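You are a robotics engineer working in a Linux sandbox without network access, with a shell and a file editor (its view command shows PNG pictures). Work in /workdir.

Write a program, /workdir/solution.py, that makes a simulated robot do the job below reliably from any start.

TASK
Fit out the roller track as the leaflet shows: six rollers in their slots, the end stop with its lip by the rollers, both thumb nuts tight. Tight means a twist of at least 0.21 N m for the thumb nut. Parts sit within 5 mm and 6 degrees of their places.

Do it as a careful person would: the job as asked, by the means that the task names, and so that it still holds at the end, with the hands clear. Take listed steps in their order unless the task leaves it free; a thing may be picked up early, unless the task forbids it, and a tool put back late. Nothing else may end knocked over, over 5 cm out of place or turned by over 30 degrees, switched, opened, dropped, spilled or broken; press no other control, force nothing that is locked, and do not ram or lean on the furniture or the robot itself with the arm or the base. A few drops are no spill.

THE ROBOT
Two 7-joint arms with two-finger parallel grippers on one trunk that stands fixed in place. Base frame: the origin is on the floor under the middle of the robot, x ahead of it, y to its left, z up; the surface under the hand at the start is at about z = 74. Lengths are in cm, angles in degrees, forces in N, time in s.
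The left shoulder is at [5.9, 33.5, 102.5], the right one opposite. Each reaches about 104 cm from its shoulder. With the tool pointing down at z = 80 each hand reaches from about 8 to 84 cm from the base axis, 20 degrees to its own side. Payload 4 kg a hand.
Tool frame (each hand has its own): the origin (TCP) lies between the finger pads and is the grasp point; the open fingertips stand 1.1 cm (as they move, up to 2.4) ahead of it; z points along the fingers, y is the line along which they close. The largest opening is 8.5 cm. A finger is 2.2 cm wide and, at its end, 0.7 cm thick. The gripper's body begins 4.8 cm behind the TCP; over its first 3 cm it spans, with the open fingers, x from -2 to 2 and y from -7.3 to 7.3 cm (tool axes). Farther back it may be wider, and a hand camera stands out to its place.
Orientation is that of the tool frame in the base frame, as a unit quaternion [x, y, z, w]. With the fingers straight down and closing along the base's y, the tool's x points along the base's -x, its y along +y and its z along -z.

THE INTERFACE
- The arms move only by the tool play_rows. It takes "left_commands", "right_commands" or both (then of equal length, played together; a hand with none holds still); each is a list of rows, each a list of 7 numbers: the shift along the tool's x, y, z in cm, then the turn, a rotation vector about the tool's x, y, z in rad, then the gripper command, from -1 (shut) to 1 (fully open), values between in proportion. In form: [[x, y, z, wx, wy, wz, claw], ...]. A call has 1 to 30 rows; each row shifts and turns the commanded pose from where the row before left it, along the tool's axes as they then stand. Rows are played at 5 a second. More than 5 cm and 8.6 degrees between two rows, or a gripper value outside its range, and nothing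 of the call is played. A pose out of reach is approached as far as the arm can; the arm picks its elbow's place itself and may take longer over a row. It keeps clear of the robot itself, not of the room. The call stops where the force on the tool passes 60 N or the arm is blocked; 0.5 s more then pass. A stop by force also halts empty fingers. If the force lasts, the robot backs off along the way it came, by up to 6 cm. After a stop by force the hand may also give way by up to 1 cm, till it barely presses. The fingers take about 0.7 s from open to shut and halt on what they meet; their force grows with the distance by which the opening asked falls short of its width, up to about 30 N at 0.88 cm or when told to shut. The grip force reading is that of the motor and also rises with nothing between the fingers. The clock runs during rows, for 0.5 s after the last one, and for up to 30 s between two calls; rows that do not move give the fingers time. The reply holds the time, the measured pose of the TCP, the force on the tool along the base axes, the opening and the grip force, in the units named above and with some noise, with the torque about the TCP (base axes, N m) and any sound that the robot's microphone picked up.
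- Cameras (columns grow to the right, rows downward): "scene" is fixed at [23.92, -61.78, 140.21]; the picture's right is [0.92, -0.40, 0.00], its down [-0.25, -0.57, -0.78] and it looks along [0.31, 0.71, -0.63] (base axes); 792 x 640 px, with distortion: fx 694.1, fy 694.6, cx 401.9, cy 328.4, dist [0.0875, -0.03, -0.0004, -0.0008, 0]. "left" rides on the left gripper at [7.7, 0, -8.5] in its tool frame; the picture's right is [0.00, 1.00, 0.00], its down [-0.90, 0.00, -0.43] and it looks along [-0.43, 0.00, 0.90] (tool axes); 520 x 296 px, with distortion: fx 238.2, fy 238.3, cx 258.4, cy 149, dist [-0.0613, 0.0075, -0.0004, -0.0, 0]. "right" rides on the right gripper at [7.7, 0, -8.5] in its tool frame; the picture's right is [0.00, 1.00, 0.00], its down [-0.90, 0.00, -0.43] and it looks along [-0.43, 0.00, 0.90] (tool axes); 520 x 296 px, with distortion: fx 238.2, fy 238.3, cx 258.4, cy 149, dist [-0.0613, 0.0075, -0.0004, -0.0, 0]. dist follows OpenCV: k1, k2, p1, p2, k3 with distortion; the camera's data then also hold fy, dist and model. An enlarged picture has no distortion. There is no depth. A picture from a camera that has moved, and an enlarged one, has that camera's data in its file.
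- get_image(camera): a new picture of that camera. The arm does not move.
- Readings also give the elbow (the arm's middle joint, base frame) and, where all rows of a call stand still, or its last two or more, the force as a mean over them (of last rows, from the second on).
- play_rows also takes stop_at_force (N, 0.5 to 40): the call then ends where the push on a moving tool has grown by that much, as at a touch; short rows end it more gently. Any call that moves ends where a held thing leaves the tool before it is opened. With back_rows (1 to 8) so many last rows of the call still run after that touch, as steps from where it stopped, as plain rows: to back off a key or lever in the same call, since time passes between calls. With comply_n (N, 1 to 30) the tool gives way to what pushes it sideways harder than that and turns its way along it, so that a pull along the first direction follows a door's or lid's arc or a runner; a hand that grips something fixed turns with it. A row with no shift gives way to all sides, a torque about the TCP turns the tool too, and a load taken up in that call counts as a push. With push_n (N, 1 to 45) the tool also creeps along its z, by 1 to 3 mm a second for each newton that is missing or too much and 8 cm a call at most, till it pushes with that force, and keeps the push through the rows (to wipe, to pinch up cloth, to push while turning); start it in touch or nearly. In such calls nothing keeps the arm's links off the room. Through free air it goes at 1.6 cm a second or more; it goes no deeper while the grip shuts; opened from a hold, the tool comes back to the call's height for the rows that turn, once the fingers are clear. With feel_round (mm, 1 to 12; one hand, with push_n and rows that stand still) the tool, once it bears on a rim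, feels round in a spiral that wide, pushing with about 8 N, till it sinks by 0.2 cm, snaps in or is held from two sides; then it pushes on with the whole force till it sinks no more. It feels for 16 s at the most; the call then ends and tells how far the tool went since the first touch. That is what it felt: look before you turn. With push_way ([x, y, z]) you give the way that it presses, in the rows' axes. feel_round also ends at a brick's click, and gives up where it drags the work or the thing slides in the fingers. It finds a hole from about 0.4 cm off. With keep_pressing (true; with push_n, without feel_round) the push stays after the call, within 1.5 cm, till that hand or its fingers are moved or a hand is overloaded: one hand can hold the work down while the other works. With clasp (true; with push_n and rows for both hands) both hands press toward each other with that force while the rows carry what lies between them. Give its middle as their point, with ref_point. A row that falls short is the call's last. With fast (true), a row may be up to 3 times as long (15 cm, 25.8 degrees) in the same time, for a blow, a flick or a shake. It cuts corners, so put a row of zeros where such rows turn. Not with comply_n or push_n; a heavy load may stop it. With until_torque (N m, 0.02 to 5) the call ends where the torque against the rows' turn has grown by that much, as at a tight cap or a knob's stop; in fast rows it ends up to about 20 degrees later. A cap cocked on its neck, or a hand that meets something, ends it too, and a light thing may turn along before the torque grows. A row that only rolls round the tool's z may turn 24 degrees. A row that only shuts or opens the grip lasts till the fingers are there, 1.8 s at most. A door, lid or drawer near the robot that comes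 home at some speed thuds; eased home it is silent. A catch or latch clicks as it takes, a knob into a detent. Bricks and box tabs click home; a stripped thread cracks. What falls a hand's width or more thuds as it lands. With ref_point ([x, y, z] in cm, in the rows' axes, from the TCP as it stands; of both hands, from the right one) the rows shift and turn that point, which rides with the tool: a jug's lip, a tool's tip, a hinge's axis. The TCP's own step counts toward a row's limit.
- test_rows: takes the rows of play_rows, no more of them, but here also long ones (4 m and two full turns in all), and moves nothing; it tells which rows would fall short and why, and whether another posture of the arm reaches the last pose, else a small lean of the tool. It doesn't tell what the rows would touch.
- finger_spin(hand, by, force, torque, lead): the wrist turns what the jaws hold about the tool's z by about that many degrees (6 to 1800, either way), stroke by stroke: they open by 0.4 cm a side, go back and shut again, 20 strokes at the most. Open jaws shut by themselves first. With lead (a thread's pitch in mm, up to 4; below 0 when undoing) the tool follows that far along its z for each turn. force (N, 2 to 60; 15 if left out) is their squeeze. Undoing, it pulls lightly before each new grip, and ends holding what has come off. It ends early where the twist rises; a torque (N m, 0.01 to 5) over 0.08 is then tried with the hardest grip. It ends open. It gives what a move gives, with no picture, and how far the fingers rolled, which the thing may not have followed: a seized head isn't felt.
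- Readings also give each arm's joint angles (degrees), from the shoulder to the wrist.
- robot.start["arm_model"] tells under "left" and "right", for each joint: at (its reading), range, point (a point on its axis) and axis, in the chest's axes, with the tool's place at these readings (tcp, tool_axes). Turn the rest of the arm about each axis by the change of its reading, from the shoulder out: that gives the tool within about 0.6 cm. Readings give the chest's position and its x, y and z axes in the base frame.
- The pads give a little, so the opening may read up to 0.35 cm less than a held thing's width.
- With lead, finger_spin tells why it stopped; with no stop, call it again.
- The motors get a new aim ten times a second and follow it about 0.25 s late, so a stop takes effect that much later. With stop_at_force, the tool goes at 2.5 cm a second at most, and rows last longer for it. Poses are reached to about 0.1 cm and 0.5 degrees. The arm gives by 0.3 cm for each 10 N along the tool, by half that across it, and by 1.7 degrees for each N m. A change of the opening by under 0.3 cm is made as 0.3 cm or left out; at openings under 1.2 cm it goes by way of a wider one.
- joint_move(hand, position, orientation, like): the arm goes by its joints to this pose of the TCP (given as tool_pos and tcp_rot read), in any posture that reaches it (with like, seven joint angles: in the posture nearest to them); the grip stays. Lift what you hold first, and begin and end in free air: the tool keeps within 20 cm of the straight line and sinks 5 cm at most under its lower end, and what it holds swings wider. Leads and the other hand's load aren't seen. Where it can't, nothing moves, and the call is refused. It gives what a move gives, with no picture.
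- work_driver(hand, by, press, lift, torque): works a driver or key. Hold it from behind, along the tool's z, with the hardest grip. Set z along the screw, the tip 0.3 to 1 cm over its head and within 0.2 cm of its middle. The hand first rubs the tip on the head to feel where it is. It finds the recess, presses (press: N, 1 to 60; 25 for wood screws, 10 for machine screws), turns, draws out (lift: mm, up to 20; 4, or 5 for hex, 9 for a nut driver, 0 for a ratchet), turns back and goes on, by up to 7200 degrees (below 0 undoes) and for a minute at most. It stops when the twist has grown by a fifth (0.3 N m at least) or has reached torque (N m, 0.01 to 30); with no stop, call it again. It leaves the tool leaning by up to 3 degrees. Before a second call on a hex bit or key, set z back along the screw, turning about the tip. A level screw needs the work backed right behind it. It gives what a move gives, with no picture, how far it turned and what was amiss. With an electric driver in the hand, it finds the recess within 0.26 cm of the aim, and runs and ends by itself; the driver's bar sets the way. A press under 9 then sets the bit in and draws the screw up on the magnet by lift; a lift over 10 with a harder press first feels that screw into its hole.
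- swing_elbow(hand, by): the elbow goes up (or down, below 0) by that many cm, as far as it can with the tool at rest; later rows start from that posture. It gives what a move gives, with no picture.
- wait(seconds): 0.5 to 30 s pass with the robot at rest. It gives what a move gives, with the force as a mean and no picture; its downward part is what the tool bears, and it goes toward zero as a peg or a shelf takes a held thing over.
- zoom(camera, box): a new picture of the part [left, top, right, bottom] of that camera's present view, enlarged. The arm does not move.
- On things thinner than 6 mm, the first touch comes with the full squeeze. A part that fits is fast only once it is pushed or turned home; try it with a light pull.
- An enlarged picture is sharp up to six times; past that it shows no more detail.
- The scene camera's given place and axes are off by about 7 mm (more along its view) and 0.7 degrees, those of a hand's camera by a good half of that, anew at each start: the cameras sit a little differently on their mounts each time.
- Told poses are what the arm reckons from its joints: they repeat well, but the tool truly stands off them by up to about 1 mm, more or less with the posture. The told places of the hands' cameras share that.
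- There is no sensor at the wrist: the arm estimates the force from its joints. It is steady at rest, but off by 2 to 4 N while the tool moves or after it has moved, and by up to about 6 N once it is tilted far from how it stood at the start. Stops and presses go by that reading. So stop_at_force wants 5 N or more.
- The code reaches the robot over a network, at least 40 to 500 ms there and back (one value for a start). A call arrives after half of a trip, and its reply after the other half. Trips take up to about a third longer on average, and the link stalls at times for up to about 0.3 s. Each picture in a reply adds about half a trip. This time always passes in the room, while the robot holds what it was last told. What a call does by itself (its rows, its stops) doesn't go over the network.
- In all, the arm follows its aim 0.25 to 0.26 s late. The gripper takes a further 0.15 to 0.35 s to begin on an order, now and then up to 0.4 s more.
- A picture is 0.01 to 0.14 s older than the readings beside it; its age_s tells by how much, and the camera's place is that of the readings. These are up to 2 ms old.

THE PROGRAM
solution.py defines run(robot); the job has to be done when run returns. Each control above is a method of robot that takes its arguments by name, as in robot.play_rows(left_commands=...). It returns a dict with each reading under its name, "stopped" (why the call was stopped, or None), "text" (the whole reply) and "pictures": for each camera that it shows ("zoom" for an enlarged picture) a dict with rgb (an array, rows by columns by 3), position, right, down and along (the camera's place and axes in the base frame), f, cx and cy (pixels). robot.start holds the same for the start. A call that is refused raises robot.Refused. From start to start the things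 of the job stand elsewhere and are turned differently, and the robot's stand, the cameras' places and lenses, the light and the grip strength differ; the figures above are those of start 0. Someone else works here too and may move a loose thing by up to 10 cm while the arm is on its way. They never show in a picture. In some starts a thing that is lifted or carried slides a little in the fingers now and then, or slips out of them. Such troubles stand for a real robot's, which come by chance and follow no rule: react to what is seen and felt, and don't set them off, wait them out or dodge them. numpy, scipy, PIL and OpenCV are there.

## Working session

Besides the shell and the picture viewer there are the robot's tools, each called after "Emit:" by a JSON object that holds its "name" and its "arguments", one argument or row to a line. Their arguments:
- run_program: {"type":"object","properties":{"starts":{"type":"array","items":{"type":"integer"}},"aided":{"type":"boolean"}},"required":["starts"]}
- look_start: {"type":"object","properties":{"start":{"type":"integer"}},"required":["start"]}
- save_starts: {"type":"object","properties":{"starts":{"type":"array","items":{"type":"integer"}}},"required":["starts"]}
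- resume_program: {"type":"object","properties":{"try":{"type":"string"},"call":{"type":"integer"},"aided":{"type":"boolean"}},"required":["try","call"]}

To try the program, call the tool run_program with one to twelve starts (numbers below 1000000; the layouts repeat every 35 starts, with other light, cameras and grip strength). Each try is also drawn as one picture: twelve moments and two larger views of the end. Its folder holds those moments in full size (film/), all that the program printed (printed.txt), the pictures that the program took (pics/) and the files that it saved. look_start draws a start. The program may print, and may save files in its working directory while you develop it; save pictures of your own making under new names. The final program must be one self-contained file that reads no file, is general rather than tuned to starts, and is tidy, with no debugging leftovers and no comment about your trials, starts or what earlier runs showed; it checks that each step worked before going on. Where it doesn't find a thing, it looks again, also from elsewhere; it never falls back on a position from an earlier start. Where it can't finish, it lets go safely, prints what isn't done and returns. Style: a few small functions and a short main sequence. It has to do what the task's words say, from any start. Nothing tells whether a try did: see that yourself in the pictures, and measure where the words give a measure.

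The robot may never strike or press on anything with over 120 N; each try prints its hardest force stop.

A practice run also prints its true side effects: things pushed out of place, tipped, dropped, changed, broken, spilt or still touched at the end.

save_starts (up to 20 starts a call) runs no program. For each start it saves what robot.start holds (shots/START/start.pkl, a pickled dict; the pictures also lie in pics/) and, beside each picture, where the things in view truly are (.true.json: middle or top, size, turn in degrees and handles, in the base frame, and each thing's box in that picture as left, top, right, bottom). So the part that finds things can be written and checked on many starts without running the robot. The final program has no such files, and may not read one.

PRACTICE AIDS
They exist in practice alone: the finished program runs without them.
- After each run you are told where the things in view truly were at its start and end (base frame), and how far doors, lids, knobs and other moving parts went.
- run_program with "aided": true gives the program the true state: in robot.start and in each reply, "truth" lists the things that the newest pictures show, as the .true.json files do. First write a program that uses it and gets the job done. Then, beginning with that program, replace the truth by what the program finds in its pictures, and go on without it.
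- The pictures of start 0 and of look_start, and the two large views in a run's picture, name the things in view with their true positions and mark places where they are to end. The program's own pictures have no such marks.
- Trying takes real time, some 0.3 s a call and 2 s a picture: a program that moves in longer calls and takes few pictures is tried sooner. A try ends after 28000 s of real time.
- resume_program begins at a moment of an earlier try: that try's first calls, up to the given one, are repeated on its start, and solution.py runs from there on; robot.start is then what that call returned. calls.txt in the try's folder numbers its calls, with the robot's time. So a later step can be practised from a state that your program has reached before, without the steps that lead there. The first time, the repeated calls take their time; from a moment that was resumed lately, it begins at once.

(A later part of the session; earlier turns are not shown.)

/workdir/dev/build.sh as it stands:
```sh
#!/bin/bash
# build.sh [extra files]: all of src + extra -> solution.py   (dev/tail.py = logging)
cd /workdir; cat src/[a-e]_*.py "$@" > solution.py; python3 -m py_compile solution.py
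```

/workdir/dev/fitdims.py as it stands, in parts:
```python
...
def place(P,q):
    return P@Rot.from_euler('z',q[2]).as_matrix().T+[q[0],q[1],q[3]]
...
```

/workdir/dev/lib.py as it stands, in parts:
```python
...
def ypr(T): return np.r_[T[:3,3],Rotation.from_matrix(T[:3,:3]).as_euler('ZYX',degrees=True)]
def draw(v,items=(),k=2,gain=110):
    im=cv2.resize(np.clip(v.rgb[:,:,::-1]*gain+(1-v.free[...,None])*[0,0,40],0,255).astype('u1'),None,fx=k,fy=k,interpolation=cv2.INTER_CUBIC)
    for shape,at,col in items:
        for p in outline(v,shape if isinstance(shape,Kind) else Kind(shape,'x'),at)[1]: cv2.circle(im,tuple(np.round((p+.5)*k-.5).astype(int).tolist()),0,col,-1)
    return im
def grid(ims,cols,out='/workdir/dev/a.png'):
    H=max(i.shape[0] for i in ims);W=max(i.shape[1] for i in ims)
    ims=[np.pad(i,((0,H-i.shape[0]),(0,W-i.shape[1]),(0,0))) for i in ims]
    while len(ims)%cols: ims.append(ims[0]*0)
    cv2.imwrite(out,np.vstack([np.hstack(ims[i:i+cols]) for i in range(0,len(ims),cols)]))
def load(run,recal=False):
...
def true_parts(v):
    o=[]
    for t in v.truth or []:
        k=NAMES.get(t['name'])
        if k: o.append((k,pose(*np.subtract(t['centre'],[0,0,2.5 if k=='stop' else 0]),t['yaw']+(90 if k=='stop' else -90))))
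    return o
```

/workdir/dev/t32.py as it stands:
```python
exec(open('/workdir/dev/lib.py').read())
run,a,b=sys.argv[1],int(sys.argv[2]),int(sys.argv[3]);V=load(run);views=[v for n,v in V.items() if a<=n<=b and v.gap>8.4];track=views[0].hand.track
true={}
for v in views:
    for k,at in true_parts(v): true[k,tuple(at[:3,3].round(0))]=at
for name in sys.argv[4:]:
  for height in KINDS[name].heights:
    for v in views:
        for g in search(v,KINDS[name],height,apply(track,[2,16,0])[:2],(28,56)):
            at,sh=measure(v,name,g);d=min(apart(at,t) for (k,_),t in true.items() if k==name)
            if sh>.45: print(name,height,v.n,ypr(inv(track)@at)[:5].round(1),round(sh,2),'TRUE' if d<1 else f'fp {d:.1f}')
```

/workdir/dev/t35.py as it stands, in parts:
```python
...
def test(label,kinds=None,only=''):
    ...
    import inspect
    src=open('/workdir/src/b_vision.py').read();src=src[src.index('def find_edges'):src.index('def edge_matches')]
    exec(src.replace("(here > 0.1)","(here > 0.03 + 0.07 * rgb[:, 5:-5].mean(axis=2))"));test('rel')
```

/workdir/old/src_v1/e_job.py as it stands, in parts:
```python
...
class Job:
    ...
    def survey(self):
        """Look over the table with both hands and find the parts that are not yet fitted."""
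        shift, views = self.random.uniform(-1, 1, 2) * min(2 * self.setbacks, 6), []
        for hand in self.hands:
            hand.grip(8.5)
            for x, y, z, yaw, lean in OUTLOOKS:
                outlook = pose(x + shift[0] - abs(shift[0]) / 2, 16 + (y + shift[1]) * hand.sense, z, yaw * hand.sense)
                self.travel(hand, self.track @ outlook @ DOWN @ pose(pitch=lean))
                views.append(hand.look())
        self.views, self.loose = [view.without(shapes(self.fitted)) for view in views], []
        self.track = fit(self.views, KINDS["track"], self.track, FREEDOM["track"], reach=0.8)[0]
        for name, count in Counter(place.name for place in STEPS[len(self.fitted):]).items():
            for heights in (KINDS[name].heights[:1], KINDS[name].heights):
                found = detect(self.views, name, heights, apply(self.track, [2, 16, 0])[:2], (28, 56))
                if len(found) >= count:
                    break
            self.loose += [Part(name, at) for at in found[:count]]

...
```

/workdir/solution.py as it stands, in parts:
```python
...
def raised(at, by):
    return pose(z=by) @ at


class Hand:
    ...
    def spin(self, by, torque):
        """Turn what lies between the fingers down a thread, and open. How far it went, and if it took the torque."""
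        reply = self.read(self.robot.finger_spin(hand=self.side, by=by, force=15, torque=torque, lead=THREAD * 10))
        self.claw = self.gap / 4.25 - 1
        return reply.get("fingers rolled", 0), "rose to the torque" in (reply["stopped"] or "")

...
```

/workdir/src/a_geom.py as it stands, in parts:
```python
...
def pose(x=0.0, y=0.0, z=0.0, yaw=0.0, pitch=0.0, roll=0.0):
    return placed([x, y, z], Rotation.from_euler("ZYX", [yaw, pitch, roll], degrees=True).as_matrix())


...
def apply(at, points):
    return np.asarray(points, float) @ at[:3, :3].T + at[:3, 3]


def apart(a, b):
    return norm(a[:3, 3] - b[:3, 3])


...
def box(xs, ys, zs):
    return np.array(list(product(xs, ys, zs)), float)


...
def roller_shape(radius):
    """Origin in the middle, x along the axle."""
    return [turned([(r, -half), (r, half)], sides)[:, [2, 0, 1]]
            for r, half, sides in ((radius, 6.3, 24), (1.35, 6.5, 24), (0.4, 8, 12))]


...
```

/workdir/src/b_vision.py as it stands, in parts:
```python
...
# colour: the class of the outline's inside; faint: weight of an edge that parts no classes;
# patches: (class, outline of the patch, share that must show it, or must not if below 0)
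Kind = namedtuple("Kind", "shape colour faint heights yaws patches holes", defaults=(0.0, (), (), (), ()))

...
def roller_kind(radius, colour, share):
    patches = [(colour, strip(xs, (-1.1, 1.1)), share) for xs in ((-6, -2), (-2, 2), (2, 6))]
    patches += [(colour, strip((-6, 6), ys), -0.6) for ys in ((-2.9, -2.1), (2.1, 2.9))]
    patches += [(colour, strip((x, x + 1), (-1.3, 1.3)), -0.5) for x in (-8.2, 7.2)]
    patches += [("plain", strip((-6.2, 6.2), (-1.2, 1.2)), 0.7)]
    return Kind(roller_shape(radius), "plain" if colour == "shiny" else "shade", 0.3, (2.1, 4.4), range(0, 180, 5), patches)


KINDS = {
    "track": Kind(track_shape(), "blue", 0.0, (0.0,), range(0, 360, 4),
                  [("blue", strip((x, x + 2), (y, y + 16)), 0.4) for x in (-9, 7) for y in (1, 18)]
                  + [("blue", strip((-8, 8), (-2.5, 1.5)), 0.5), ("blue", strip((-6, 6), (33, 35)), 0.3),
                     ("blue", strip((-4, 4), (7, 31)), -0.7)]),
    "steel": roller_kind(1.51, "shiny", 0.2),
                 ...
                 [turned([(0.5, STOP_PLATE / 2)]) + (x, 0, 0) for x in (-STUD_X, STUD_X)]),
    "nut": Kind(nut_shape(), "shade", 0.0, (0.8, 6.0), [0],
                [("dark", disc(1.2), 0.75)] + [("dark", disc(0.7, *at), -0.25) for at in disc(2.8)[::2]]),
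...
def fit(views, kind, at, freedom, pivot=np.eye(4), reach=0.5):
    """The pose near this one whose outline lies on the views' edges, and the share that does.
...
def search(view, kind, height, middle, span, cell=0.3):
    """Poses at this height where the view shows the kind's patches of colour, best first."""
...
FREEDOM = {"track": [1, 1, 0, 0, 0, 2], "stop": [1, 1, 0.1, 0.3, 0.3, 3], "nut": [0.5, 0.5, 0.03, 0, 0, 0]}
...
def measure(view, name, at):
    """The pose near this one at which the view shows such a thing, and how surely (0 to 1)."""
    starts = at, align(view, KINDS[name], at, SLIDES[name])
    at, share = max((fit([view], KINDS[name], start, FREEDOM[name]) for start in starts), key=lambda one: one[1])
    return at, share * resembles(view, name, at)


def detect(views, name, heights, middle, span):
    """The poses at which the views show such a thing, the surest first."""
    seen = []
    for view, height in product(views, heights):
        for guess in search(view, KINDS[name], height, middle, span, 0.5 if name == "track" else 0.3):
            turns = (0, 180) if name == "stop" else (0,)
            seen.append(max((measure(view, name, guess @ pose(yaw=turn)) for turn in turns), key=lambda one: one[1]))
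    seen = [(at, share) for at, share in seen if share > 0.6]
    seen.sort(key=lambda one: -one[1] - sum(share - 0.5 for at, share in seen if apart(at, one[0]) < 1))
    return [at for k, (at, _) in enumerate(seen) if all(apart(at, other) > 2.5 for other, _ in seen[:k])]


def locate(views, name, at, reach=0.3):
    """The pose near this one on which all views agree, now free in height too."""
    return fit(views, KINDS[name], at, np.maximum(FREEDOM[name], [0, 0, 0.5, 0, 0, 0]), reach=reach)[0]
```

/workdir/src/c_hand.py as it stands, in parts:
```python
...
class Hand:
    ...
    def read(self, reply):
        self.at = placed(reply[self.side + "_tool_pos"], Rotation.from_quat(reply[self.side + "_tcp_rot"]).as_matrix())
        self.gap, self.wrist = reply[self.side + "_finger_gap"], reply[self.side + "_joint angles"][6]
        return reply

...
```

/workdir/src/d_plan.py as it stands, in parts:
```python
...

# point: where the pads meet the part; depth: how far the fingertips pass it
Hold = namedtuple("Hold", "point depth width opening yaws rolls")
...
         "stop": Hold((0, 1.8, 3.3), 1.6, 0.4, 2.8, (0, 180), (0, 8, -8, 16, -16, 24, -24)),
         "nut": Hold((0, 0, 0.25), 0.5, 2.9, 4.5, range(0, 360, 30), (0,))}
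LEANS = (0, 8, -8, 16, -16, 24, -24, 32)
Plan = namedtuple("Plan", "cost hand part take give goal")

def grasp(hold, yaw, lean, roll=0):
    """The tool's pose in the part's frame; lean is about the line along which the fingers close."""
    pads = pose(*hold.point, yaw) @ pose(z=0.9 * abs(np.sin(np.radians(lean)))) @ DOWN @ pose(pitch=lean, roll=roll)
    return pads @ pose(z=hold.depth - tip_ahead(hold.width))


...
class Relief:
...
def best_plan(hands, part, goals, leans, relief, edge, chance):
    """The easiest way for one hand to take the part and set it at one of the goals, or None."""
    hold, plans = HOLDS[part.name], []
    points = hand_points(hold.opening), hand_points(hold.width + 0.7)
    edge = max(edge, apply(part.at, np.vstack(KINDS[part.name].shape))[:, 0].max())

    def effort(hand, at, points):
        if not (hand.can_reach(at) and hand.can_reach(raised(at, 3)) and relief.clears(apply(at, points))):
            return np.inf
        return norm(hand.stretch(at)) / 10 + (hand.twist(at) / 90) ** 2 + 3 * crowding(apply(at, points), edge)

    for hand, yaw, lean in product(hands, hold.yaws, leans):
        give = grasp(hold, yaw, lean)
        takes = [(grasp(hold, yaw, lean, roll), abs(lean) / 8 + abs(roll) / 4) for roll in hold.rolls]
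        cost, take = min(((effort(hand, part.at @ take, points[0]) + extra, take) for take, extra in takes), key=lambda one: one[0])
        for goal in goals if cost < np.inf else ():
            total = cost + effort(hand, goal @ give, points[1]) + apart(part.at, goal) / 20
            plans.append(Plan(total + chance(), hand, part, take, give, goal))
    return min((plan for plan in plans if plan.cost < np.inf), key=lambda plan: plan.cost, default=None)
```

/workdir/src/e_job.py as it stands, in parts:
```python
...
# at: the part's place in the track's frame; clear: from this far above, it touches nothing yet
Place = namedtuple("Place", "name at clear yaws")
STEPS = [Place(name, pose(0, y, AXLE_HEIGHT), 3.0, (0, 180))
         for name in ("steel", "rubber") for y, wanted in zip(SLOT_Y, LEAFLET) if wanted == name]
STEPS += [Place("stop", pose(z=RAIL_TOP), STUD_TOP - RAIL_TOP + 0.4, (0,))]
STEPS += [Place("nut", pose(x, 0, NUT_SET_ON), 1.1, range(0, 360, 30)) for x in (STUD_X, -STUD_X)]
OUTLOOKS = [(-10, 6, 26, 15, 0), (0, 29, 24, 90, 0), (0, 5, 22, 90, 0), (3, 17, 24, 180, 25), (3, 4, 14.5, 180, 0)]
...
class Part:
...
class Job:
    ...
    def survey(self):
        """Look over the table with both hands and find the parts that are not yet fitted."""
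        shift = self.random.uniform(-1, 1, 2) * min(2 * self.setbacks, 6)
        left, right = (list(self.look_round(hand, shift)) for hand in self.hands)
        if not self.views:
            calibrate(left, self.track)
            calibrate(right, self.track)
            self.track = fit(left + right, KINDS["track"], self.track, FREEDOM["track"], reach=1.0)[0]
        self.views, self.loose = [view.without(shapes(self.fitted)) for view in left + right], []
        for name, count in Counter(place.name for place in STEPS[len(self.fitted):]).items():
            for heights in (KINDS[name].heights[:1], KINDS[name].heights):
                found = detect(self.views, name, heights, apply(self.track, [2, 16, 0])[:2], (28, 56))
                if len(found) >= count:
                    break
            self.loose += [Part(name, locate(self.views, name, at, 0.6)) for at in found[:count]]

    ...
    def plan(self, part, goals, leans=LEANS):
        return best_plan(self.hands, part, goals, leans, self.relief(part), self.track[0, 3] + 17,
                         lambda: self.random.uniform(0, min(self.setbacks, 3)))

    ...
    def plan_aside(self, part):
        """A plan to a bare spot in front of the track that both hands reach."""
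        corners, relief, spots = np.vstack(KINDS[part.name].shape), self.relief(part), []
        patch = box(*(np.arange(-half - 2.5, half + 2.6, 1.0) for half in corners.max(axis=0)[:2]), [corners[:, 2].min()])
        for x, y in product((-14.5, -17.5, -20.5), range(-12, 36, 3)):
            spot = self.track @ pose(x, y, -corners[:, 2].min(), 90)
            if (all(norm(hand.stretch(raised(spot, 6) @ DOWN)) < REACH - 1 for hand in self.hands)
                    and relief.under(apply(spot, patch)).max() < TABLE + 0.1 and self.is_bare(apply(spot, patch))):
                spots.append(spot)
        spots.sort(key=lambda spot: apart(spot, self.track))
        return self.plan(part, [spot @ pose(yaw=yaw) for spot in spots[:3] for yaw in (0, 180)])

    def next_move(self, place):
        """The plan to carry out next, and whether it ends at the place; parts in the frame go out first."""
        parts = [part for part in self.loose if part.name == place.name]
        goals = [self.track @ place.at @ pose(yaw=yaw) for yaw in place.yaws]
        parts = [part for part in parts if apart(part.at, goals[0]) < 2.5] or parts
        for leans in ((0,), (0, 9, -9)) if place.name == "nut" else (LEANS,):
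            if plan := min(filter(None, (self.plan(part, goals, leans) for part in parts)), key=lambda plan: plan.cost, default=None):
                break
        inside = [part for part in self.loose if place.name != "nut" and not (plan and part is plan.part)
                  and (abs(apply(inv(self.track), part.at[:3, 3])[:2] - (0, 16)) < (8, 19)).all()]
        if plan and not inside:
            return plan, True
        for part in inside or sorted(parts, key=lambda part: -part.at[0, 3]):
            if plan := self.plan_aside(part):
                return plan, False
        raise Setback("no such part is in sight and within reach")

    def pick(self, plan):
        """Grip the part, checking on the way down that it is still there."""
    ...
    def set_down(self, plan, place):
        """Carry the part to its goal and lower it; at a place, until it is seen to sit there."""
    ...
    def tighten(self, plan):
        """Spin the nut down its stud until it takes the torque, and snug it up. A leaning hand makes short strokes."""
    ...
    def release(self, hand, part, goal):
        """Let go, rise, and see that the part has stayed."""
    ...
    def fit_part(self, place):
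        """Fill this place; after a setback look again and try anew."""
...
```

View /workdir/dev/a.png

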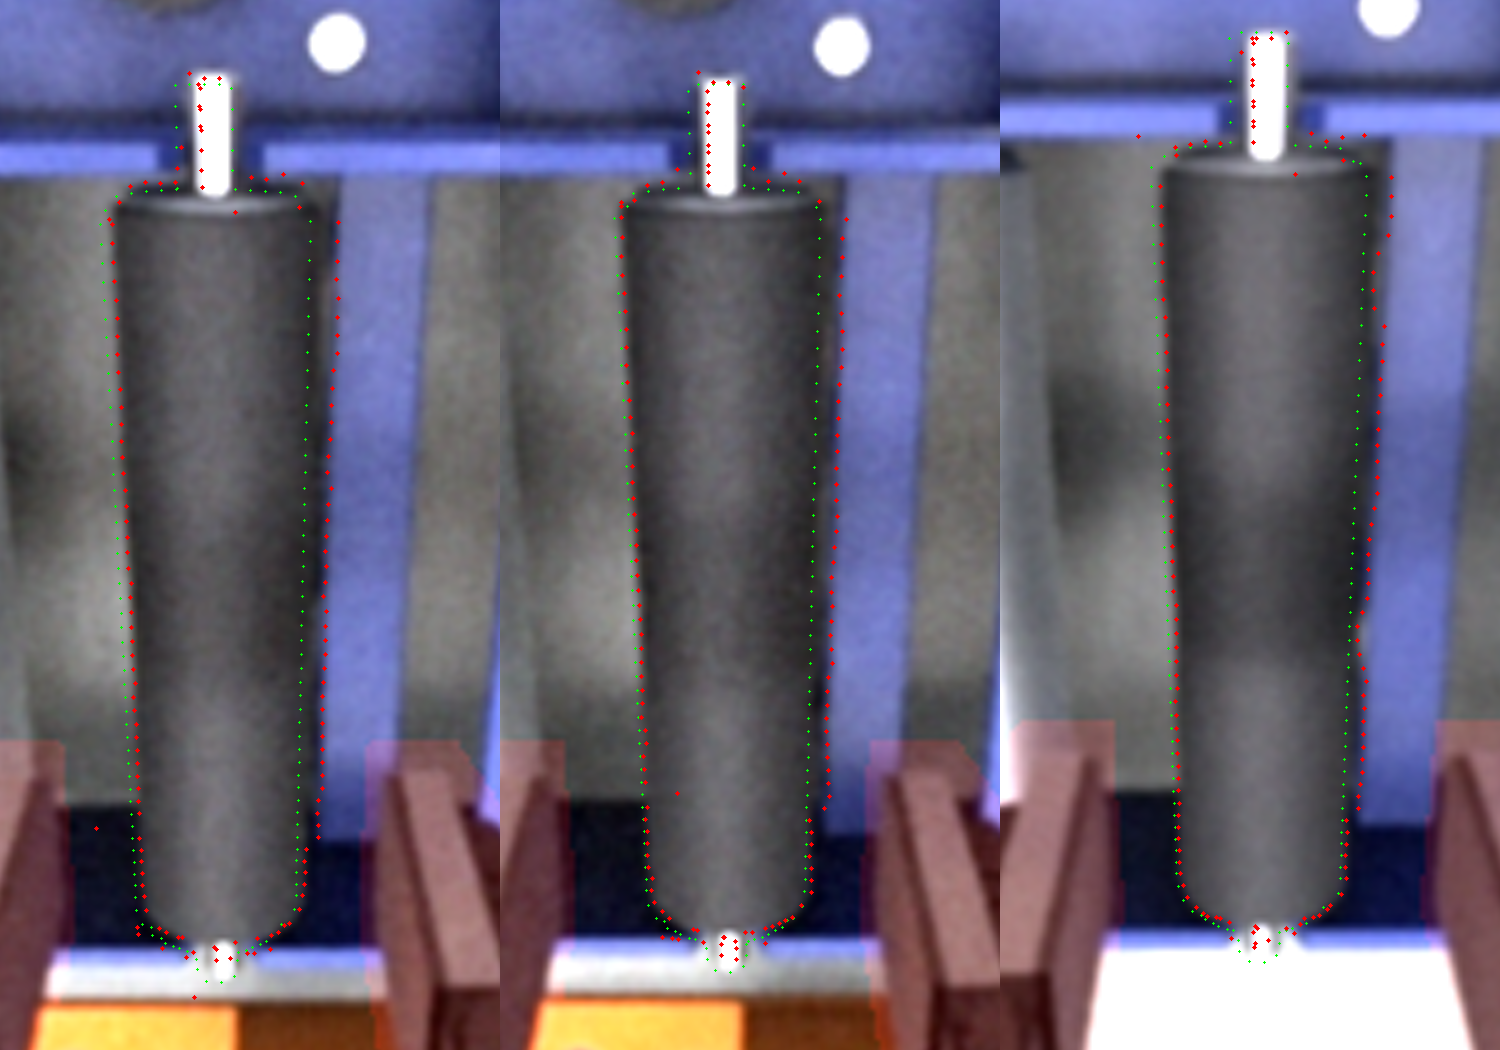

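```bash
cd /workdir && cat > dev/t36.py <<'EOF'
__name__='x';exec(open('/workdir/dev/t35.py').read())
K=dict(KINDS)
for w,b in ((.14,7.9),(.18,7.9),(.22,7.9),(.18,7.95)):
  for n in ('rubber','steel'):
    test(f'{w} {b}',{n:K[n]._replace(holes=[box((6.5*s,b*s),(-w,w),[.4]) for s in(1,-1)])},n)
EOF
python3 dev/t36.py | grep -v "placed near"
```

```text
0.14 7.9 rubber loose       24 mean [-0.05  0.01 -0.13 -0.03  0.93] max [0.14 0.17 0.23 0.55] min share [0.91 0.91 0.91]
0.14 7.9 rubber loose near  24 mean [-0.03  0.01 -0.05 -0.    0.84] max [0.13 0.14 0.14 0.54] min share [0.73 0.76 0.78]
0.14 7.9 rubber placed      30 mean [-0.   -0.02 -0.07 -0.05  0.81] max [0.14 0.15 0.17 0.41] min share [0.65 0.66 0.73]
0.14 7.9 steel loose        48 mean [-0.05  0.01 -0.15 -0.05  0.91] max [0.12 0.13 0.25 0.59] min share [0.8  0.84 0.86]
0.14 7.9 steel loose near   48 mean [-0.03  0.   -0.08  0.    0.8 ] max [0.16 0.12 0.17 0.59] min share [0.7  0.71 0.72]
0.14 7.9 steel placed       48 mean [-0.02 -0.   -0.07 -0.04  0.82] max [0.11 0.14 0.19 0.35] min share [0.72 0.74 0.75]
0.18 7.9 rubber loose       24 mean [-0.05  0.01 -0.13 -0.03  0.9 ] max [0.13 0.17 0.23 0.56] min share [0.82 0.84 0.85]
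0.18 7.9 rubber loose near  24 mean [-0.02  0.   -0.05 -0.06  0.77] max [0.12 0.14 0.13 0.58] min share [0.69 0.7  0.71]
0.18 7.9 rubber placed      30 mean [-0.   -0.02 -0.08 -0.01  0.8 ] max [0.13 0.15 0.18 0.37] min share [0.65 0.66 0.72]
0.18 7.9 steel loose        48 mean [-0.04  0.   -0.14 -0.06  0.87] max [0.11 0.14 0.27 0.6 ] min share [0.71 0.78 0.79]
0.18 7.9 steel loose near   48 mean [-0.02 -0.   -0.09 -0.07  0.74] max [0.16 0.13 0.16 0.6 ] min share [0.62 0.64 0.64]
0.18 7.9 steel placed       48 mean [-0.02 -0.   -0.07 -0.01  0.82] max [0.13 0.15 0.19 0.39] min share [0.72 0.73 0.74]
0.22 7.9 rubber loose       24 mean [-0.04  0.01 -0.13 -0.07  0.8 ] max [0.13 0.18 0.23 0.58] min share [0.73 0.75 0.75]
0.22 7.9 rubber loose near  24 mean [-0.02  0.   -0.05 -0.15  0.78] max [0.1  0.15 0.13 0.75] min share [0.68 0.68 0.69]
0.22 7.9 rubber placed      30 mean [ 0.   -0.03 -0.07 -0.07  0.71] max [0.14 0.16 0.18 0.36] min share [0.55 0.56 0.59]
0.22 7.9 steel loose        48 mean [-0.04  0.   -0.14 -0.12  0.78] max [0.12 0.14 0.27 0.67] min share [0.69 0.71 0.72]
0.22 7.9 steel loose near   48 mean [-0.02 -0.01 -0.08 -0.19  0.73] max [0.16 0.14 0.17 0.84] min share [0.62 0.64 0.66]
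0.22 7.9 steel placed       48 mean [-0.02 -0.   -0.07 -0.02  0.75] max [0.11 0.15 0.19 0.51] min share [0.63 0.65 0.65]
0.18 7.95 rubber loose       24 mean [-0.05  0.01 -0.14 -0.03  0.9 ] max [0.13 0.17 0.24 0.56] min share [0.84 0.84 0.85]
0.18 7.95 rubber loose near  24 mean [-0.04  0.   -0.06 -0.07  0.77] max [0.13 0.14 0.14 0.59] min share [0.68 0.69 0.71]
0.18 7.95 rubber placed      30 mean [-0.01 -0.02 -0.09 -0.01  0.81] max [0.14 0.15 0.18 0.36] min share [0.66 0.69 0.73]
0.18 7.95 steel loose        48 mean [-0.05  0.   -0.16 -0.07  0.87] max [0.12 0.14 0.28 0.61] min share [0.68 0.78 0.8 ]
0.18 7.95 steel loose near   48 mean [-0.04 -0.   -0.1  -0.07  0.74] max [0.14 0.13 0.17 0.6 ] min share [0.62 0.64 0.64]
0.18 7.95 steel placed       48 mean [-0.03 -0.   -0.09 -0.01  0.82] max [0.15 0.14 0.2  0.41] min share [0.71 0.72 0.75]
```

```bash
cd /workdir && cat dev/e3.py; grep -n "PLAN\|released" runs/015_start77/log.txt | cut -c1-150 | tail -6; tail -3 runs/015_start77/calls.txt | cut -c1-200; python3 -c "
import pickle,numpy as np
np.set_printoptions(precision=4,suppress=True)
d=pickle.load(open('/workdir/runs/015_start77/log.pkl','rb'));print(d['hands']['right'][1])"
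```

```text
def run(robot):
    np.set_printoptions(precision=2, suppress=True, linewidth=200)
    h = Hand(robot, 'right'); h.claw = h.gap / 4.25 - 1
    def nut():
        r = robot.get_image(camera='right')
        return [(t['centre'], t['yaw']) for t in r['truth'] if t['name'] == 'thumb nut' and t['centre'][2] > 79]
    def show(w, r): print(w, r['clock'], unpack(h.at)[2:4].round(1), h.gap, 'Tz', r['right_ft_torque'][2], r['stopped'], r.get('fingers rolled'), r.get('strokes'), r.get('heard'), nut())
    for by, tq, f in [(-40,None,40),(200,.1,15),(200,.15,15),(200,.21,15),(200,.3,15),(200,.4,15),(200,.5,15),(200,.8,15),(-40,None,40),(200,.45,15),(-40,None,40),(200,.45,30),(-40,None,40),(200,.3,15)]:
        kw = dict(hand='right', by=by, force=f, lead=1.25 if by > 0 else -1.25)
        if tq: kw['torque'] = tq
        show((by,tq,f), h.read(robot.finger_spin(**kw)))
145:[135] PLAN stop right final cost 18.3 take [ 73.   7.  78. -82.  17.  -5.] give [  60.  -17.   83. -180.    0.  -16.]
168:[156] released stop off [ 0.07  0.05 -0.08  0.03  0.1   0.25] ERR [ 0.11  0.01 -0.08] 0.1 true [60.0, -18.8, 81.5] tilt 0
169:[156] PLAN nut right final cost 16.0 take [ 72. -12.  77. -30.  -0.  -0.] give [  68.  -19.   83. -180.   -0.    0.]
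200:[185] released nut off [ 0.02 -0.12 -0.16  0.    0.    0.  ] ERR [-0.05  0.07 -0.16] 0.0 true [67.6, -18.8, 80.2] tilt 0
201:[185] PLAN nut right final cost 16.4 take [ 72. -19.  77. 180.   0.   0.] give [  52.  -19.   83. -150.   -0.    0.]
231:[213] released nut off [-0.06  0.11 -0.16  0.    0.    0.  ] ERR [-0.07  0.04 -0.16] 0.0 true [52.4, -18.8, 80.2] tilt 0
213 797.4 s get_image
214 802.0 s play_rows
215 804.1 s play_rows
[102.0056 103.0735  96.9731]
```

```bash
cd /workdir && cat > dev/sub.py <<'EOF'
def sub(p,*pairs):
    s=open('/workdir/'+p).read()
    for a,b in pairs:
        assert a in s,a
        s=s.replace(a,b)
    open('/workdir/'+p,'w').write(s)
def between(p,a,b,new):
    s=open('/workdir/'+p).read();i=s.index(a);j=s.index(b,i) if b else len(s)
    open('/workdir/'+p,'w').write(s[:i]+new+s[j:])
EOF
python3 - <<'EOF'
exec(open('/workdir/dev/sub.py').read())
sub('src/b_vision.py',('''    return Kind(roller_shape(radius), "plain" if colour == "shiny" else "shade", 0.3, (2.1, 4.4), range(0, 180, 5), patches)
''','''    gleams = [box((6.5 * side, 7.9 * side), (-0.14, 0.14), [0.4]) for side in (1, -1)]
    return Kind(roller_shape(radius), "plain" if colour == "shiny" else "shade", 0.3, (2.1, 4.2), range(0, 180, 5), patches, gleams)
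'''),
('''# patches: (class, outline of the patch, share that must show it, or must not if below 0)
''','''# patches: (class, outline of the patch, share that must show it, or must not if below 0);
# holes: lighter spots within the outline
'''))
between('src/b_vision.py','def detect(','def locate(','''def detect(views, name, heights, middle, span):
    """The poses at which the views show such a thing; those on which most views agree come first."""
    seen, found = [], []
    for view, height in product(views, heights):
        for guess in search(view, KINDS[name], height, middle, span, 0.5 if name == "track" else 0.3):
            turns = (0, 180) if name == "stop" else (0,)
            at, share = max((measure(view, name, guess @ pose(yaw=turn)) for turn in turns), key=lambda one: one[1])
            seen += [(at, share, view)] * int(share > 0.55)

    def support(at, share, _):
        return share + sum({view: other - 0.4 for there, other, view in seen if apart(at, there) < 1}.values())

    for at, _, _ in sorted(seen, key=lambda one: -support(*one)):
        found += [at] * all(apart(at, other) > 2.5 for other in found)
    return found


''')
sub('src/d_plan.py',('''# point: where the pads meet the part; depth: how far the fingertips pass it
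Hold = namedtuple("Hold", "point depth width opening yaws rolls")
HOLDS = {"steel": Hold((0, 0, 0), 0.75, 3.0, 4.5, (0, 180), (0,)),
         "rubber": Hold((0, 0, 0), 0.75, 3.1, 4.6, (0, 180), (0,)),
         "stop": Hold((0, 1.8, 3.3), 1.6, 0.4, 2.8, (0, 180), (0, 8, -8, 16, -16, 24, -24)),
         "nut": Hold((0, 0, 0.25), 0.5, 2.9, 4.5, range(0, 360, 30), (0,))}
LEANS = (0, 8, -8, 16, -16, 24, -24, 32)
''','''# point: where the pads meet the part; depth: how far the fingertips pass it; yaws: the ways to grip it;
# turns: yaws that leave it the same; rolls: sideways slants that it gives way to as the fingers shut
Hold = namedtuple("Hold", "point depth width opening yaws turns rolls")
HOLDS = {"steel": Hold((0, 0, 0), 0.75, 3.0, 4.5, (0,), (0, 180), (0,)),
         "rubber": Hold((0, 0, 0), 0.75, 3.1, 4.6, (0,), (0, 180), (0,)),
         "stop": Hold((0, 1.8, 3.3), 1.6, 0.4, 2.8, (0, 180), (0,), range(-24, 25, 8)),
         "nut": Hold((0, 0, 0.25), 0.5, 2.9, 4.5, (0,), range(0, 360, 15), range(-12, 13, 6))}
LEANS = (0, 4, -4, 8, -8, 12, -12, 16, -16, 24, -24, 32, -32)
'''))
between('src/d_plan.py','    for hand, yaw, lean in product(hands',None,'''    for hand, yaw, lean in product(hands, hold.yaws, leans):
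        give = grasp(hold, yaw, lean)
        takes = [(grasp(hold, yaw + turn, lean, roll), abs(lean) / 8 + abs(roll) / 4) for turn, roll in product(hold.turns, hold.rolls)]
        cost, take = min(((effort(hand, part.at @ take, points[0]) + extra, take) for take, extra in takes), key=lambda one: one[0])
        for goal in [goal @ pose(yaw=turn) for goal in goals for turn in hold.turns if cost < np.inf]:
            total = cost + effort(hand, goal @ give, points[1]) + apart(part.at, goal) / 20
            plans.append(Plan(total + chance(), hand, part, take, give, goal))
    return min((plan for plan in plans if plan.cost < np.inf), key=lambda plan: plan.cost, default=None)
''')
sub('src/e_job.py',('"name at clear yaws"','"name at clear"'),('3.0, (0, 180))','3.0)'),('+ 0.4, (0,))]','+ 0.4)]'),('1.1, range(0, 360, 30))','1.1)'),
('''        goals = [self.track @ place.at @ pose(yaw=yaw) for yaw in place.yaws]
        parts = [part for part in parts if apart(part.at, goals[0]) < 2.5] or parts
        for leans in ((0,), (0, 9, -9)) if place.name == "nut" else (LEANS,):
            if plan := min(filter(None, (self.plan(part, goals, leans) for part in parts)), key=lambda plan: plan.cost, default=None):
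''','''        goal = self.track @ place.at
        parts = [part for part in parts if apart(part.at, goal) < 2.5] or parts
        for leans in ((0,), (3, -3), (6, -6), (9, -9), (12, -12)) if place.name == "nut" else (LEANS,):
            if plan := min(filter(None, (self.plan(part, [goal], leans) for part in parts)), key=lambda plan: plan.cost, default=None):
'''),
('for spot in spots[:3] for yaw in (0, 180)])','for spot in spots[:3] for yaw in HOLDS[part.name].yaws])'),
('apply(self.track, [2, 16, 0])[:2], (28, 56))','apply(self.track, [-1.5, 16, 0])[:2], (25, 56))'))
EOF
cat > dev/t37.py <<'EOF'
# replay of all first surveys: are the top detections the true parts?
exec(open('/workdir/dev/lib.py').read())
import re
for d in sorted(sum((glob.glob(f'/workdir/runs/{a}*') for a in sys.argv[1:]),[])):
    run=d.split('/')[-1];V=load(run);n=int(re.search(r'\[(\d+)\] survey',open(d+'/log.txt').read())[1])
    views=[v for k,v in V.items() if k<=n][-10:];track=views[0].hand.track;true={};t=time.time()
    for v in V.values():
      if v.n<=n:
        for k,at in true_parts(v): true[k,tuple(at[:3,3].round(0))]=at
    out=[]
    for name,c in(('steel',4),('rubber',2),('stop',1),('nut',2)):
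        f=detect(views,name,KINDS[name].heights[:1],apply(track,[-1.5,16,0])[:2],(25,56))
        e=[min(apart(a,t) for (k,_),t in true.items() if k==name) for a in f]
        l=[min(apart(locate(views,name,a,.6),t) for (k,_),t in true.items() if k==name) for a in f[:c]]
        out.append(f'{name} {len(f)}/{c} {max(e[:c]):.1f} {max(l):.1f}'+(' !!!' if len(f)<c or max(e[:c])>1 else '')+''.join(f' fp{ypr(inv(track)@a)[:2].round()}' for a in f[c:]))
    print(run,*out,round(time.time()-t),sep=' | ')
EOF
(python3 dev/t37.py 015_start7 015_start8[0-2] > dev/o1.txt & python3 dev/t37.py 015_start8[3-7] 015_start9 014_start7[1-3] > dev/o2.txt; wait); cat dev/o1.txt dev/o2.txt
```

```text
015_start77 | steel 5/4 0.3 0.9 fp[ 5. 35.] | rubber 2/2 0.2 0.1 | stop 1/1 0.1 0.1 | nut 3/2 0.1 0.1 fp[12. 52.] | 34
015_start78 | steel 5/4 0.5 0.4 fp[21. 28.] | rubber 2/2 0.3 0.2 | stop 1/1 0.1 0.1 | nut 2/2 0.1 0.1 | 38
015_start79 | steel 4/4 0.5 0.3 | rubber 2/2 0.2 0.2 | stop 1/1 0.3 0.2 | nut 2/2 0.1 0.1 | 34
015_start80 | steel 4/4 0.4 0.8 | rubber 2/2 0.3 0.2 | stop 1/1 0.1 0.1 | nut 3/2 0.2 0.2 fp[ -4. -40.] | 41
015_start81 | steel 4/4 0.4 0.8 | rubber 2/2 0.3 0.1 | stop 2/1 0.1 0.1 fp[16. 27.] | nut 2/2 0.1 0.0 | 35
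015_start82 | steel 4/4 0.5 0.2 | rubber 2/2 0.2 0.1 | stop 1/1 0.0 0.1 | nut 2/2 0.1 0.0 | 35
014_start71 | steel 4/4 0.5 0.5 | rubber 2/2 0.3 0.2 | stop 1/1 0.1 0.1 | nut 3/2 0.1 0.1 fp[-12.  46.] | 39
014_start72 | steel 4/4 0.3 1.0 | rubber 2/2 0.2 0.1 | stop 1/1 0.1 0.2 | nut 3/2 0.1 0.1 fp[ 2. 48.] | 35
014_start73 | steel 6/4 0.4 0.1 fp[ -2. -23.] fp[-9. 39.] | rubber 2/2 0.2 0.2 | stop 1/1 0.2 0.1 | nut 2/2 0.1 0.1 | 38
015_start83 | steel 5/4 0.3 1.1 fp[-15. -23.] | rubber 2/2 0.2 0.1 | stop 1/1 0.1 0.1 | nut 2/2 0.1 0.1 | 35
015_start84 | steel 4/4 0.5 0.9 | rubber 2/2 0.2 0.0 | stop 1/1 0.1 0.0 | nut 4/2 0.1 0.1 fp[ 6. -8.] fp[ -5. -11.] | 37
015_start85 | steel 4/4 0.3 0.4 | rubber 2/2 0.2 0.1 | stop 1/1 0.1 0.1 | nut 2/2 0.1 0.1 | 36
015_start86 | steel 5/4 0.3 0.7 fp[ 0. 36.] | rubber 2/2 0.2 0.1 | stop 1/1 0.1 0.1 | nut 2/2 0.1 0.1 | 33
015_start87 | steel 5/4 2.8 2.8 !!! fp[ -0. -23.] | rubber 2/2 0.2 0.1 | stop 1/1 0.1 0.2 | nut 3/2 0.1 0.0 fp[  5. -37.] | 34
015_start94 | steel 4/4 0.8 0.1 | rubber 2/2 0.2 0.1 | stop 1/1 0.1 0.1 | nut 2/2 0.0 0.1 | 32
```

```bash
cd /workdir && sed -i 's/0.3, (2.1, 4.2), range/0.3, (2.3, 1.5, 4.0, 5.4), range/' src/b_vision.py && sed -i "s/for height in KINDS\[name\].heights:/for height in KINDS[name].heights[:int(__import__('os').environ.get('H',1))]:/" dev/t32.py && python3 dev/t32.py 015_start87 4 28 steel | sort -k4 | awk '{print}' | sed -E 's/ +/ /g' | head -50
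```

```text
steel 2.3 20 [ -0.3 -16.4 2.3 -178.8 -0. ] 0.64 TRUE
steel 2.3 18 [ 0.3 -22.8 2.3 1.2 -0. ] 0.57 TRUE
steel 2.3 18 [ 0.3 -22.8 2.3 1.4 -0. ] 0.56 TRUE
steel 2.3 20 [ -0.2 -22.6 2.3 2.1 -0. ] 0.74 TRUE
steel 2.3 22 [ -0.2 -25.2 2.3 1.2 -0. ] 0.89 fp 2.6
steel 2.3 20 [ -0.3 -16.4 2.3 1.5 -0. ] 0.62 TRUE
steel 2.3 18 [ -0.3 -16.5 2.3 1.6 -0. ] 0.85 TRUE
steel 2.3 22 [ -0.3 -23.3 2.3 176.2 -0. ] 0.6 TRUE
steel 2.3 22 [ -0.4 -16.6 2.3 1.4 -0. ] 0.48 TRUE
steel 2.3 12 [ 2.9 45.1 2.3 23.2 -0. ] 0.85 TRUE
steel 2.3 8 [ 2.9 45.2 2.3 23.3 -0. ] 0.86 TRUE
steel 2.3 12 [ 3. 45.1 2.3 23.3 -0. ] 0.84 TRUE
steel 2.3 10 [ 3. 45.2 2.3 23.2 -0.1] 0.62 TRUE
steel 2.3 10 [ 3. 45.2 2.3 23.3 -0.1] 0.62 TRUE
steel 2.3 12 [ 3.5 44.2 2.3 34. 0. ] 0.52 fp 1.1
steel 2.3 8 [-1.9 56.6 2.3 22.3 0. ] 0.65 TRUE
steel 2.3 8 [-2. 56.6 2.3 20.6 -0. ] 0.6 TRUE
steel 2.3 8 [-2. 56.6 2.3 22.2 -0. ] 0.65 TRUE
```

```bash
cd /workdir && python3 - <<'EOF'
exec(open('/workdir/dev/lib.py').read())
V=load('015_start87');track=V[8].hand.track;ims=[]
for n in (18,20,22,24):
    v=V[n];print(n,[(ypr(inv(track)@t)[:2].round(),round(measure(v,'steel',t)[1],2),round(fit([v],KINDS['steel'],t,FREEDOM['steel'])[1],2),round(fit([v],KINDS['steel']._replace(holes=()),t,FREEDOM['steel'])[1],2)) for k,t in true_parts(v) if k=='steel'])
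    ims.append(draw(v,[(KINDS['steel'],measure(v,'steel',g)[0],(0,255,0)) for g in search(v,KINDS['steel'],2.3,apply(track,[2,16,0])[:2],(28,56))],1.5,130))
grid(ims,2)
EOF
```

```text
18 [(array([ -0., -16.]), np.float64(0.78), np.float64(0.78), np.float64(0.82)), (array([-2., 57.]), 0.0, 0.0, 0.0), (array([ -0., -23.]), np.float64(0.62), np.float64(0.62), np.float64(0.68)), (array([ 3., 45.]), np.float64(0.0), np.float64(0.81), np.float64(1.0))]
20 [(array([ -0., -16.]), np.float64(0.61), np.float64(0.61), np.float64(0.63)), (array([-2., 57.]), 0.0, 0.0, 0.0), (array([ -0., -23.]), np.float64(0.73), np.float64(0.73), np.float64(0.73)), (array([ 3., 45.]), 0.0, 0.0, 0.0)]
22 [(array([ -0., -16.]), np.float64(0.54), np.float64(0.54), np.float64(0.42)), (array([-2., 57.]), 0.0, 0.0, 0.0), (array([ -0., -23.]), np.float64(0.63), np.float64(0.63), np.float64(0.58)), (array([ 3., 45.]), 0.0, 0.0, 0.0)]
24 [(array([ -0., -16.]), np.float64(0.79), np.float64(0.79), np.float64(0.88)), (array([-2., 57.]), 0.0, 0.0, 0.0), (array([ -0., -23.]), np.float64(0.8), np.float64(0.8), np.float64(0.88)), (array([ 3., 45.]), 0.0, 0.0, 0.0)]
```

View /workdir/dev/a.png

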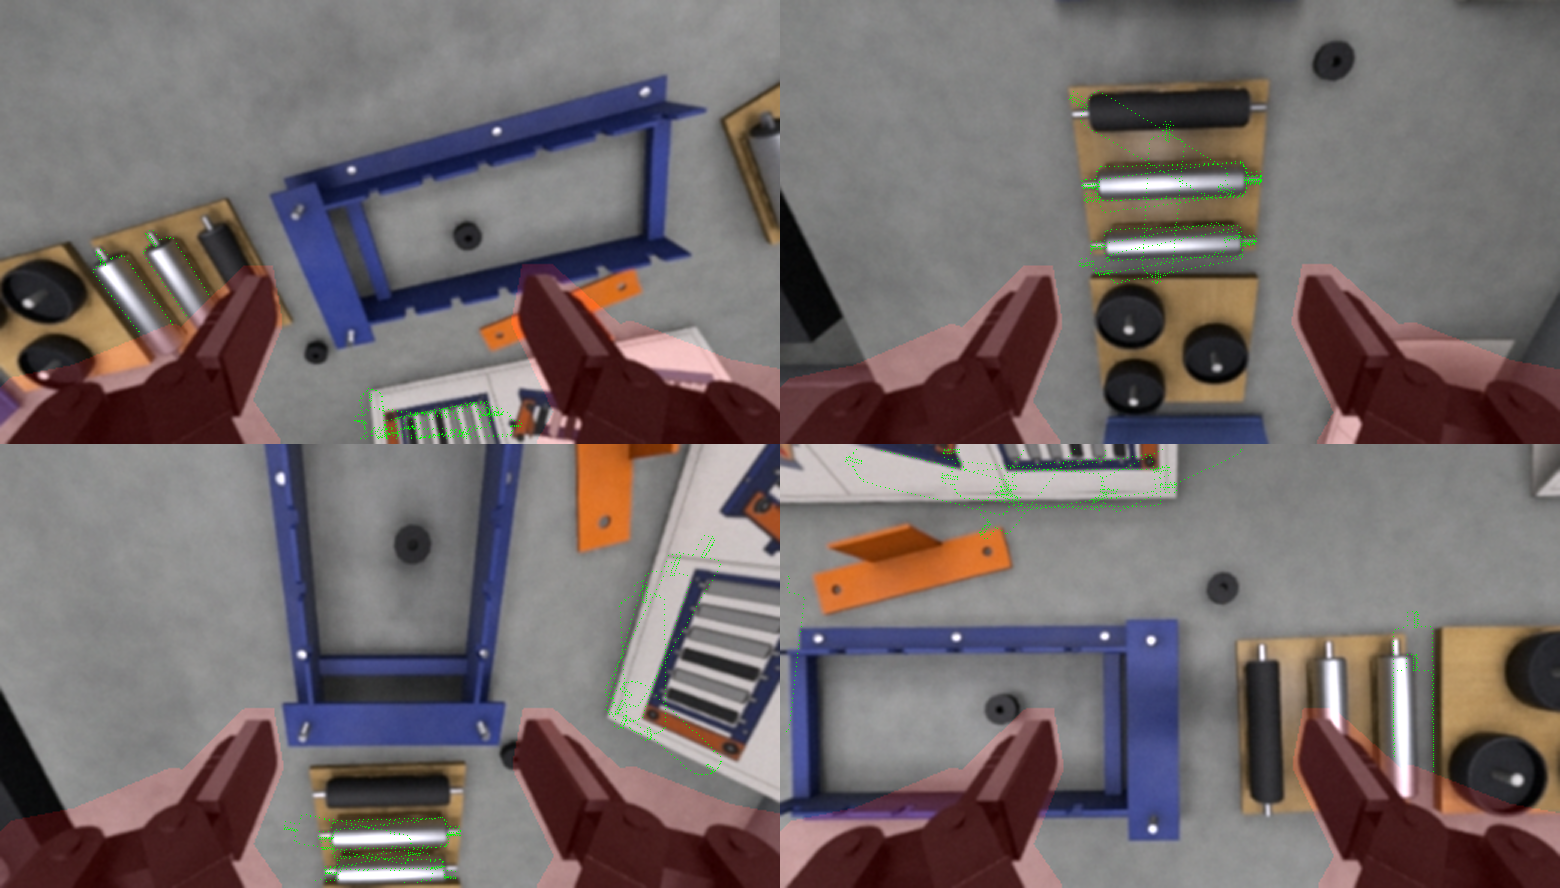

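```bash
cd /workdir && python3 - <<'EOF'
exec(open('/workdir/dev/sub.py').read())
sub('src/b_vision.py',('''        return share + sum({view: other - 0.4 for there, other, view in seen if apart(at, there) < 1}.values())''',
'''        return share / 2 + sum({view: other for there, other, view in seen if apart(at, there) < 1}.values())'''),
('def locate(views, name, at, reach=0.3):','def locate(views, name, at):'),('reach=reach)[0]','reach=0.3)[0]'),
('(0.8, 6.0), [0]','(0.8, 6.2), [0]'))
sub('src/e_job.py',('Part(name, locate(self.views, name, at, 0.6))','Part(name, at)'))
sub('dev/t37.py',("min(apart(locate(views,name,a,.6),t)","min(abs(a[2,3]-t[2,3])"))
EOF
cat > dev/resume.py <<'EOF'
"""resume.py RUN NFITTED [extra.py]: solution.py that goes on with a job calibrated as in RUN"""
import sys,pickle,glob,subprocess
d=pickle.load(open(glob.glob(f'/workdir/runs/{sys.argv[1]}*/log.pkl')[0],'rb'))['hands']
code=f'''
_H={ {k:[x.tolist() for x in v] for k,v in d.items()} }
_init0 = Job.__init__
def _init(j, robot):
    _init0(j, robot)
    for h in j.hands:
        h.mount, h.white, j.track = (np.array(x) for x in _H[h.side]); h.white = h.white.astype(np.float32)
        h.claw = -1.0 if robot.start[h.side + '_finger_force'] > 10 else h.gap / 4.25 - 1; h.took_at = h.at
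    j.views = [None]
    j.fitted = [Part(p.name, raised(j.track @ p.at, -.7 * (p.name == 'nut'))) for p in STEPS[:{sys.argv[2]}]]
Job.__init__ = _init
def run(robot):
    job = Job(robot)
    try:
        for place in STEPS[len(job.fitted):][:COUNT]: job.fit_part(place)
    except Setback as why: print('Not done', why)
COUNT = 9
'''
open('/workdir/dev/_r.py','w').write(code)
subprocess.run(['/workdir/dev/build.sh','dev/_r.py',*sys.argv[3:],'dev/tail.py'])
EOF
cat > dev/e4.py <<'EOF'

def run(robot):
    job = Job(robot); job.survey()
    def nut():
        robot.get_image(camera=hand.side)
        return [(t['centre'], t['yaw']) for t in LOG.truth if t['name'] == 'thumb nut' and t['centre'][2] > 79 and t['centre'][0] < 60]
    place = STEPS[8]; part = job.loose[0]
    plan = job.plan(part, [job.track @ place.at], (12, -12)); hand = plan.hand
    job.pick(plan); job.set_down(plan, place); goal = job.tighten(plan); print('after leaning', nut()); job.release(hand, part, goal)
    plan = job.plan(part, [goal], (0,)); hand = plan.hand; job.pick(plan); print('regripped', nut())
    for tq in (.1, .15, .21, .25, .3, .4, .4):
        print(tq, hand.spin(60, tq), nut())
EOF
python3 dev/resume.py 015_start77 8 dev/e4.py
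```

```text
(no output)
```

Emit:
{"name": "resume_program", "arguments": {
  "try": "015_start77",
  "call": 185,
  "aided": true
}}

```text
start 77: the program ran to its end; ended at 631 s after 24 calls; force stops 0; side effects: none; picture: runs/016_start77/film.png
truly, at the start (base frame, cm): steel roller middle [49.2, -34.4, 76.3], turned 99.0 degrees; steel roller middle [64.6, 36.5, 76.3], turned 106.0 degrees; steel roller middle [50.1, -40.5, 76.3], turned 99.0 degrees; rubber roller middle [66.2, 30.5, 76.3], turned 106.0 degrees; steel roller middle [67.9, 24.5, 76.3], turned 106.0 degrees; rubber roller middle [48.3, -28.3, 76.3], turned 99.0 degrees; end stop middle [75.0, 7.8, 76.5], turned 9.0 degrees; thumb nut middle [71.7, -11.7, 74.8], turned 145.0 degrees; thumb nut middle [72.0, -19.1, 74.8], turned -172.0 degrees; roller board middle [66.2, 30.5, 74.6], turned -74.0 degrees; roller board middle [49.2, -34.4, 74.6], turned -81.0 degrees; tape hub middle [55.3, -50.6, 76.4], turned 90.0 degrees; hub board middle [60.0, -56.0, 74.6], turned -90.0 degrees; tape hub middle [64.7, -56.0, 76.4], turned 90.0 degrees; tape hub middle [55.3, -61.4, 76.4], turned 90.0 degrees; address label middle [54.5, 52.5, 81.5], turned -90.0 degrees
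truly, at the end (base frame, cm): steel roller middle [60.1, 3.0, 78.0], turned 90.0 degrees; steel roller middle [60.1, 8.0, 78.0], turned 90.0 degrees; steel roller middle [60.1, -7.0, 78.0], turned 90.0 degrees; rubber roller middle [60.1, -12.0, 78.0], turned 90.0 degrees; steel roller middle [60.2, 13.1, 78.0], turned 90.0 degrees; rubber roller middle [60.1, -2.0, 78.0], turned 90.0 degrees; end stop middle [60.0, -18.8, 81.5], turned -90.0 degrees; thumb nut middle [67.6, -18.8, 80.2], turned -35.0 degrees; thumb nut middle [72.0, -19.1, 74.8], turned -172.0 degrees; address label middle [54.5, 52.5, 81.5], turned -90.0 degrees; roller track leaflet middle [92.1, -8.1, 87.3], turned -90.0 degrees; teal mailer right inner wall middle [37.3, 59.2, 74.1], turned to 0.0 degrees (shut 90.0, open 0.0); label feeder middle [58.6, 52.5, 77.7], turned -90.0 degrees; roller board middle [49.2, -34.4, 74.6], turned -81.0 degrees; teal mailer right back ear middle [45.7, 66.5, 74.1], turned to 0.0 degrees (shut 90.0, open 0.0); roller board middle [66.3, 30.5, 74.6], turned -74.0 degrees
truly, parts that move: teal mailer right inner wall turns from 90 (shut) to 0 (open) degrees: 0 at the start, 0 to 0 on the way, 0 at the end; teal mailer right wall top turns from 90 (shut) to 0 (open) degrees: 0 at the start, 0 to 0 on the way, 0 at the end; teal mailer right outer wall turns from 90 (shut) to 0 (open) degrees: -0 at the start, -0 to -0 on the way, -0 at the end; teal mailer right back ear turns from 90 (shut) to 0 (open) degrees: 0 at the start, 0 to 0 on the way, 0 at the end; teal mailer right lid wing turns from 90 (shut) to 0 (open) degrees: 0 at the start, 0 to 0 on the way, 0 at the end
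Traceback (most recent call last):
  File "solution.py", line 978, in run
    _run(LOG)
    ~~~~^^^^^
  File "solution.py", line 901, in run
    plan = job.plan(part, [job.track @ place.at], (12, -12)); hand = plan.hand
                                                                     ^^^^^^^^^
AttributeError: 'NoneType' object has no attribute 'hand'
```

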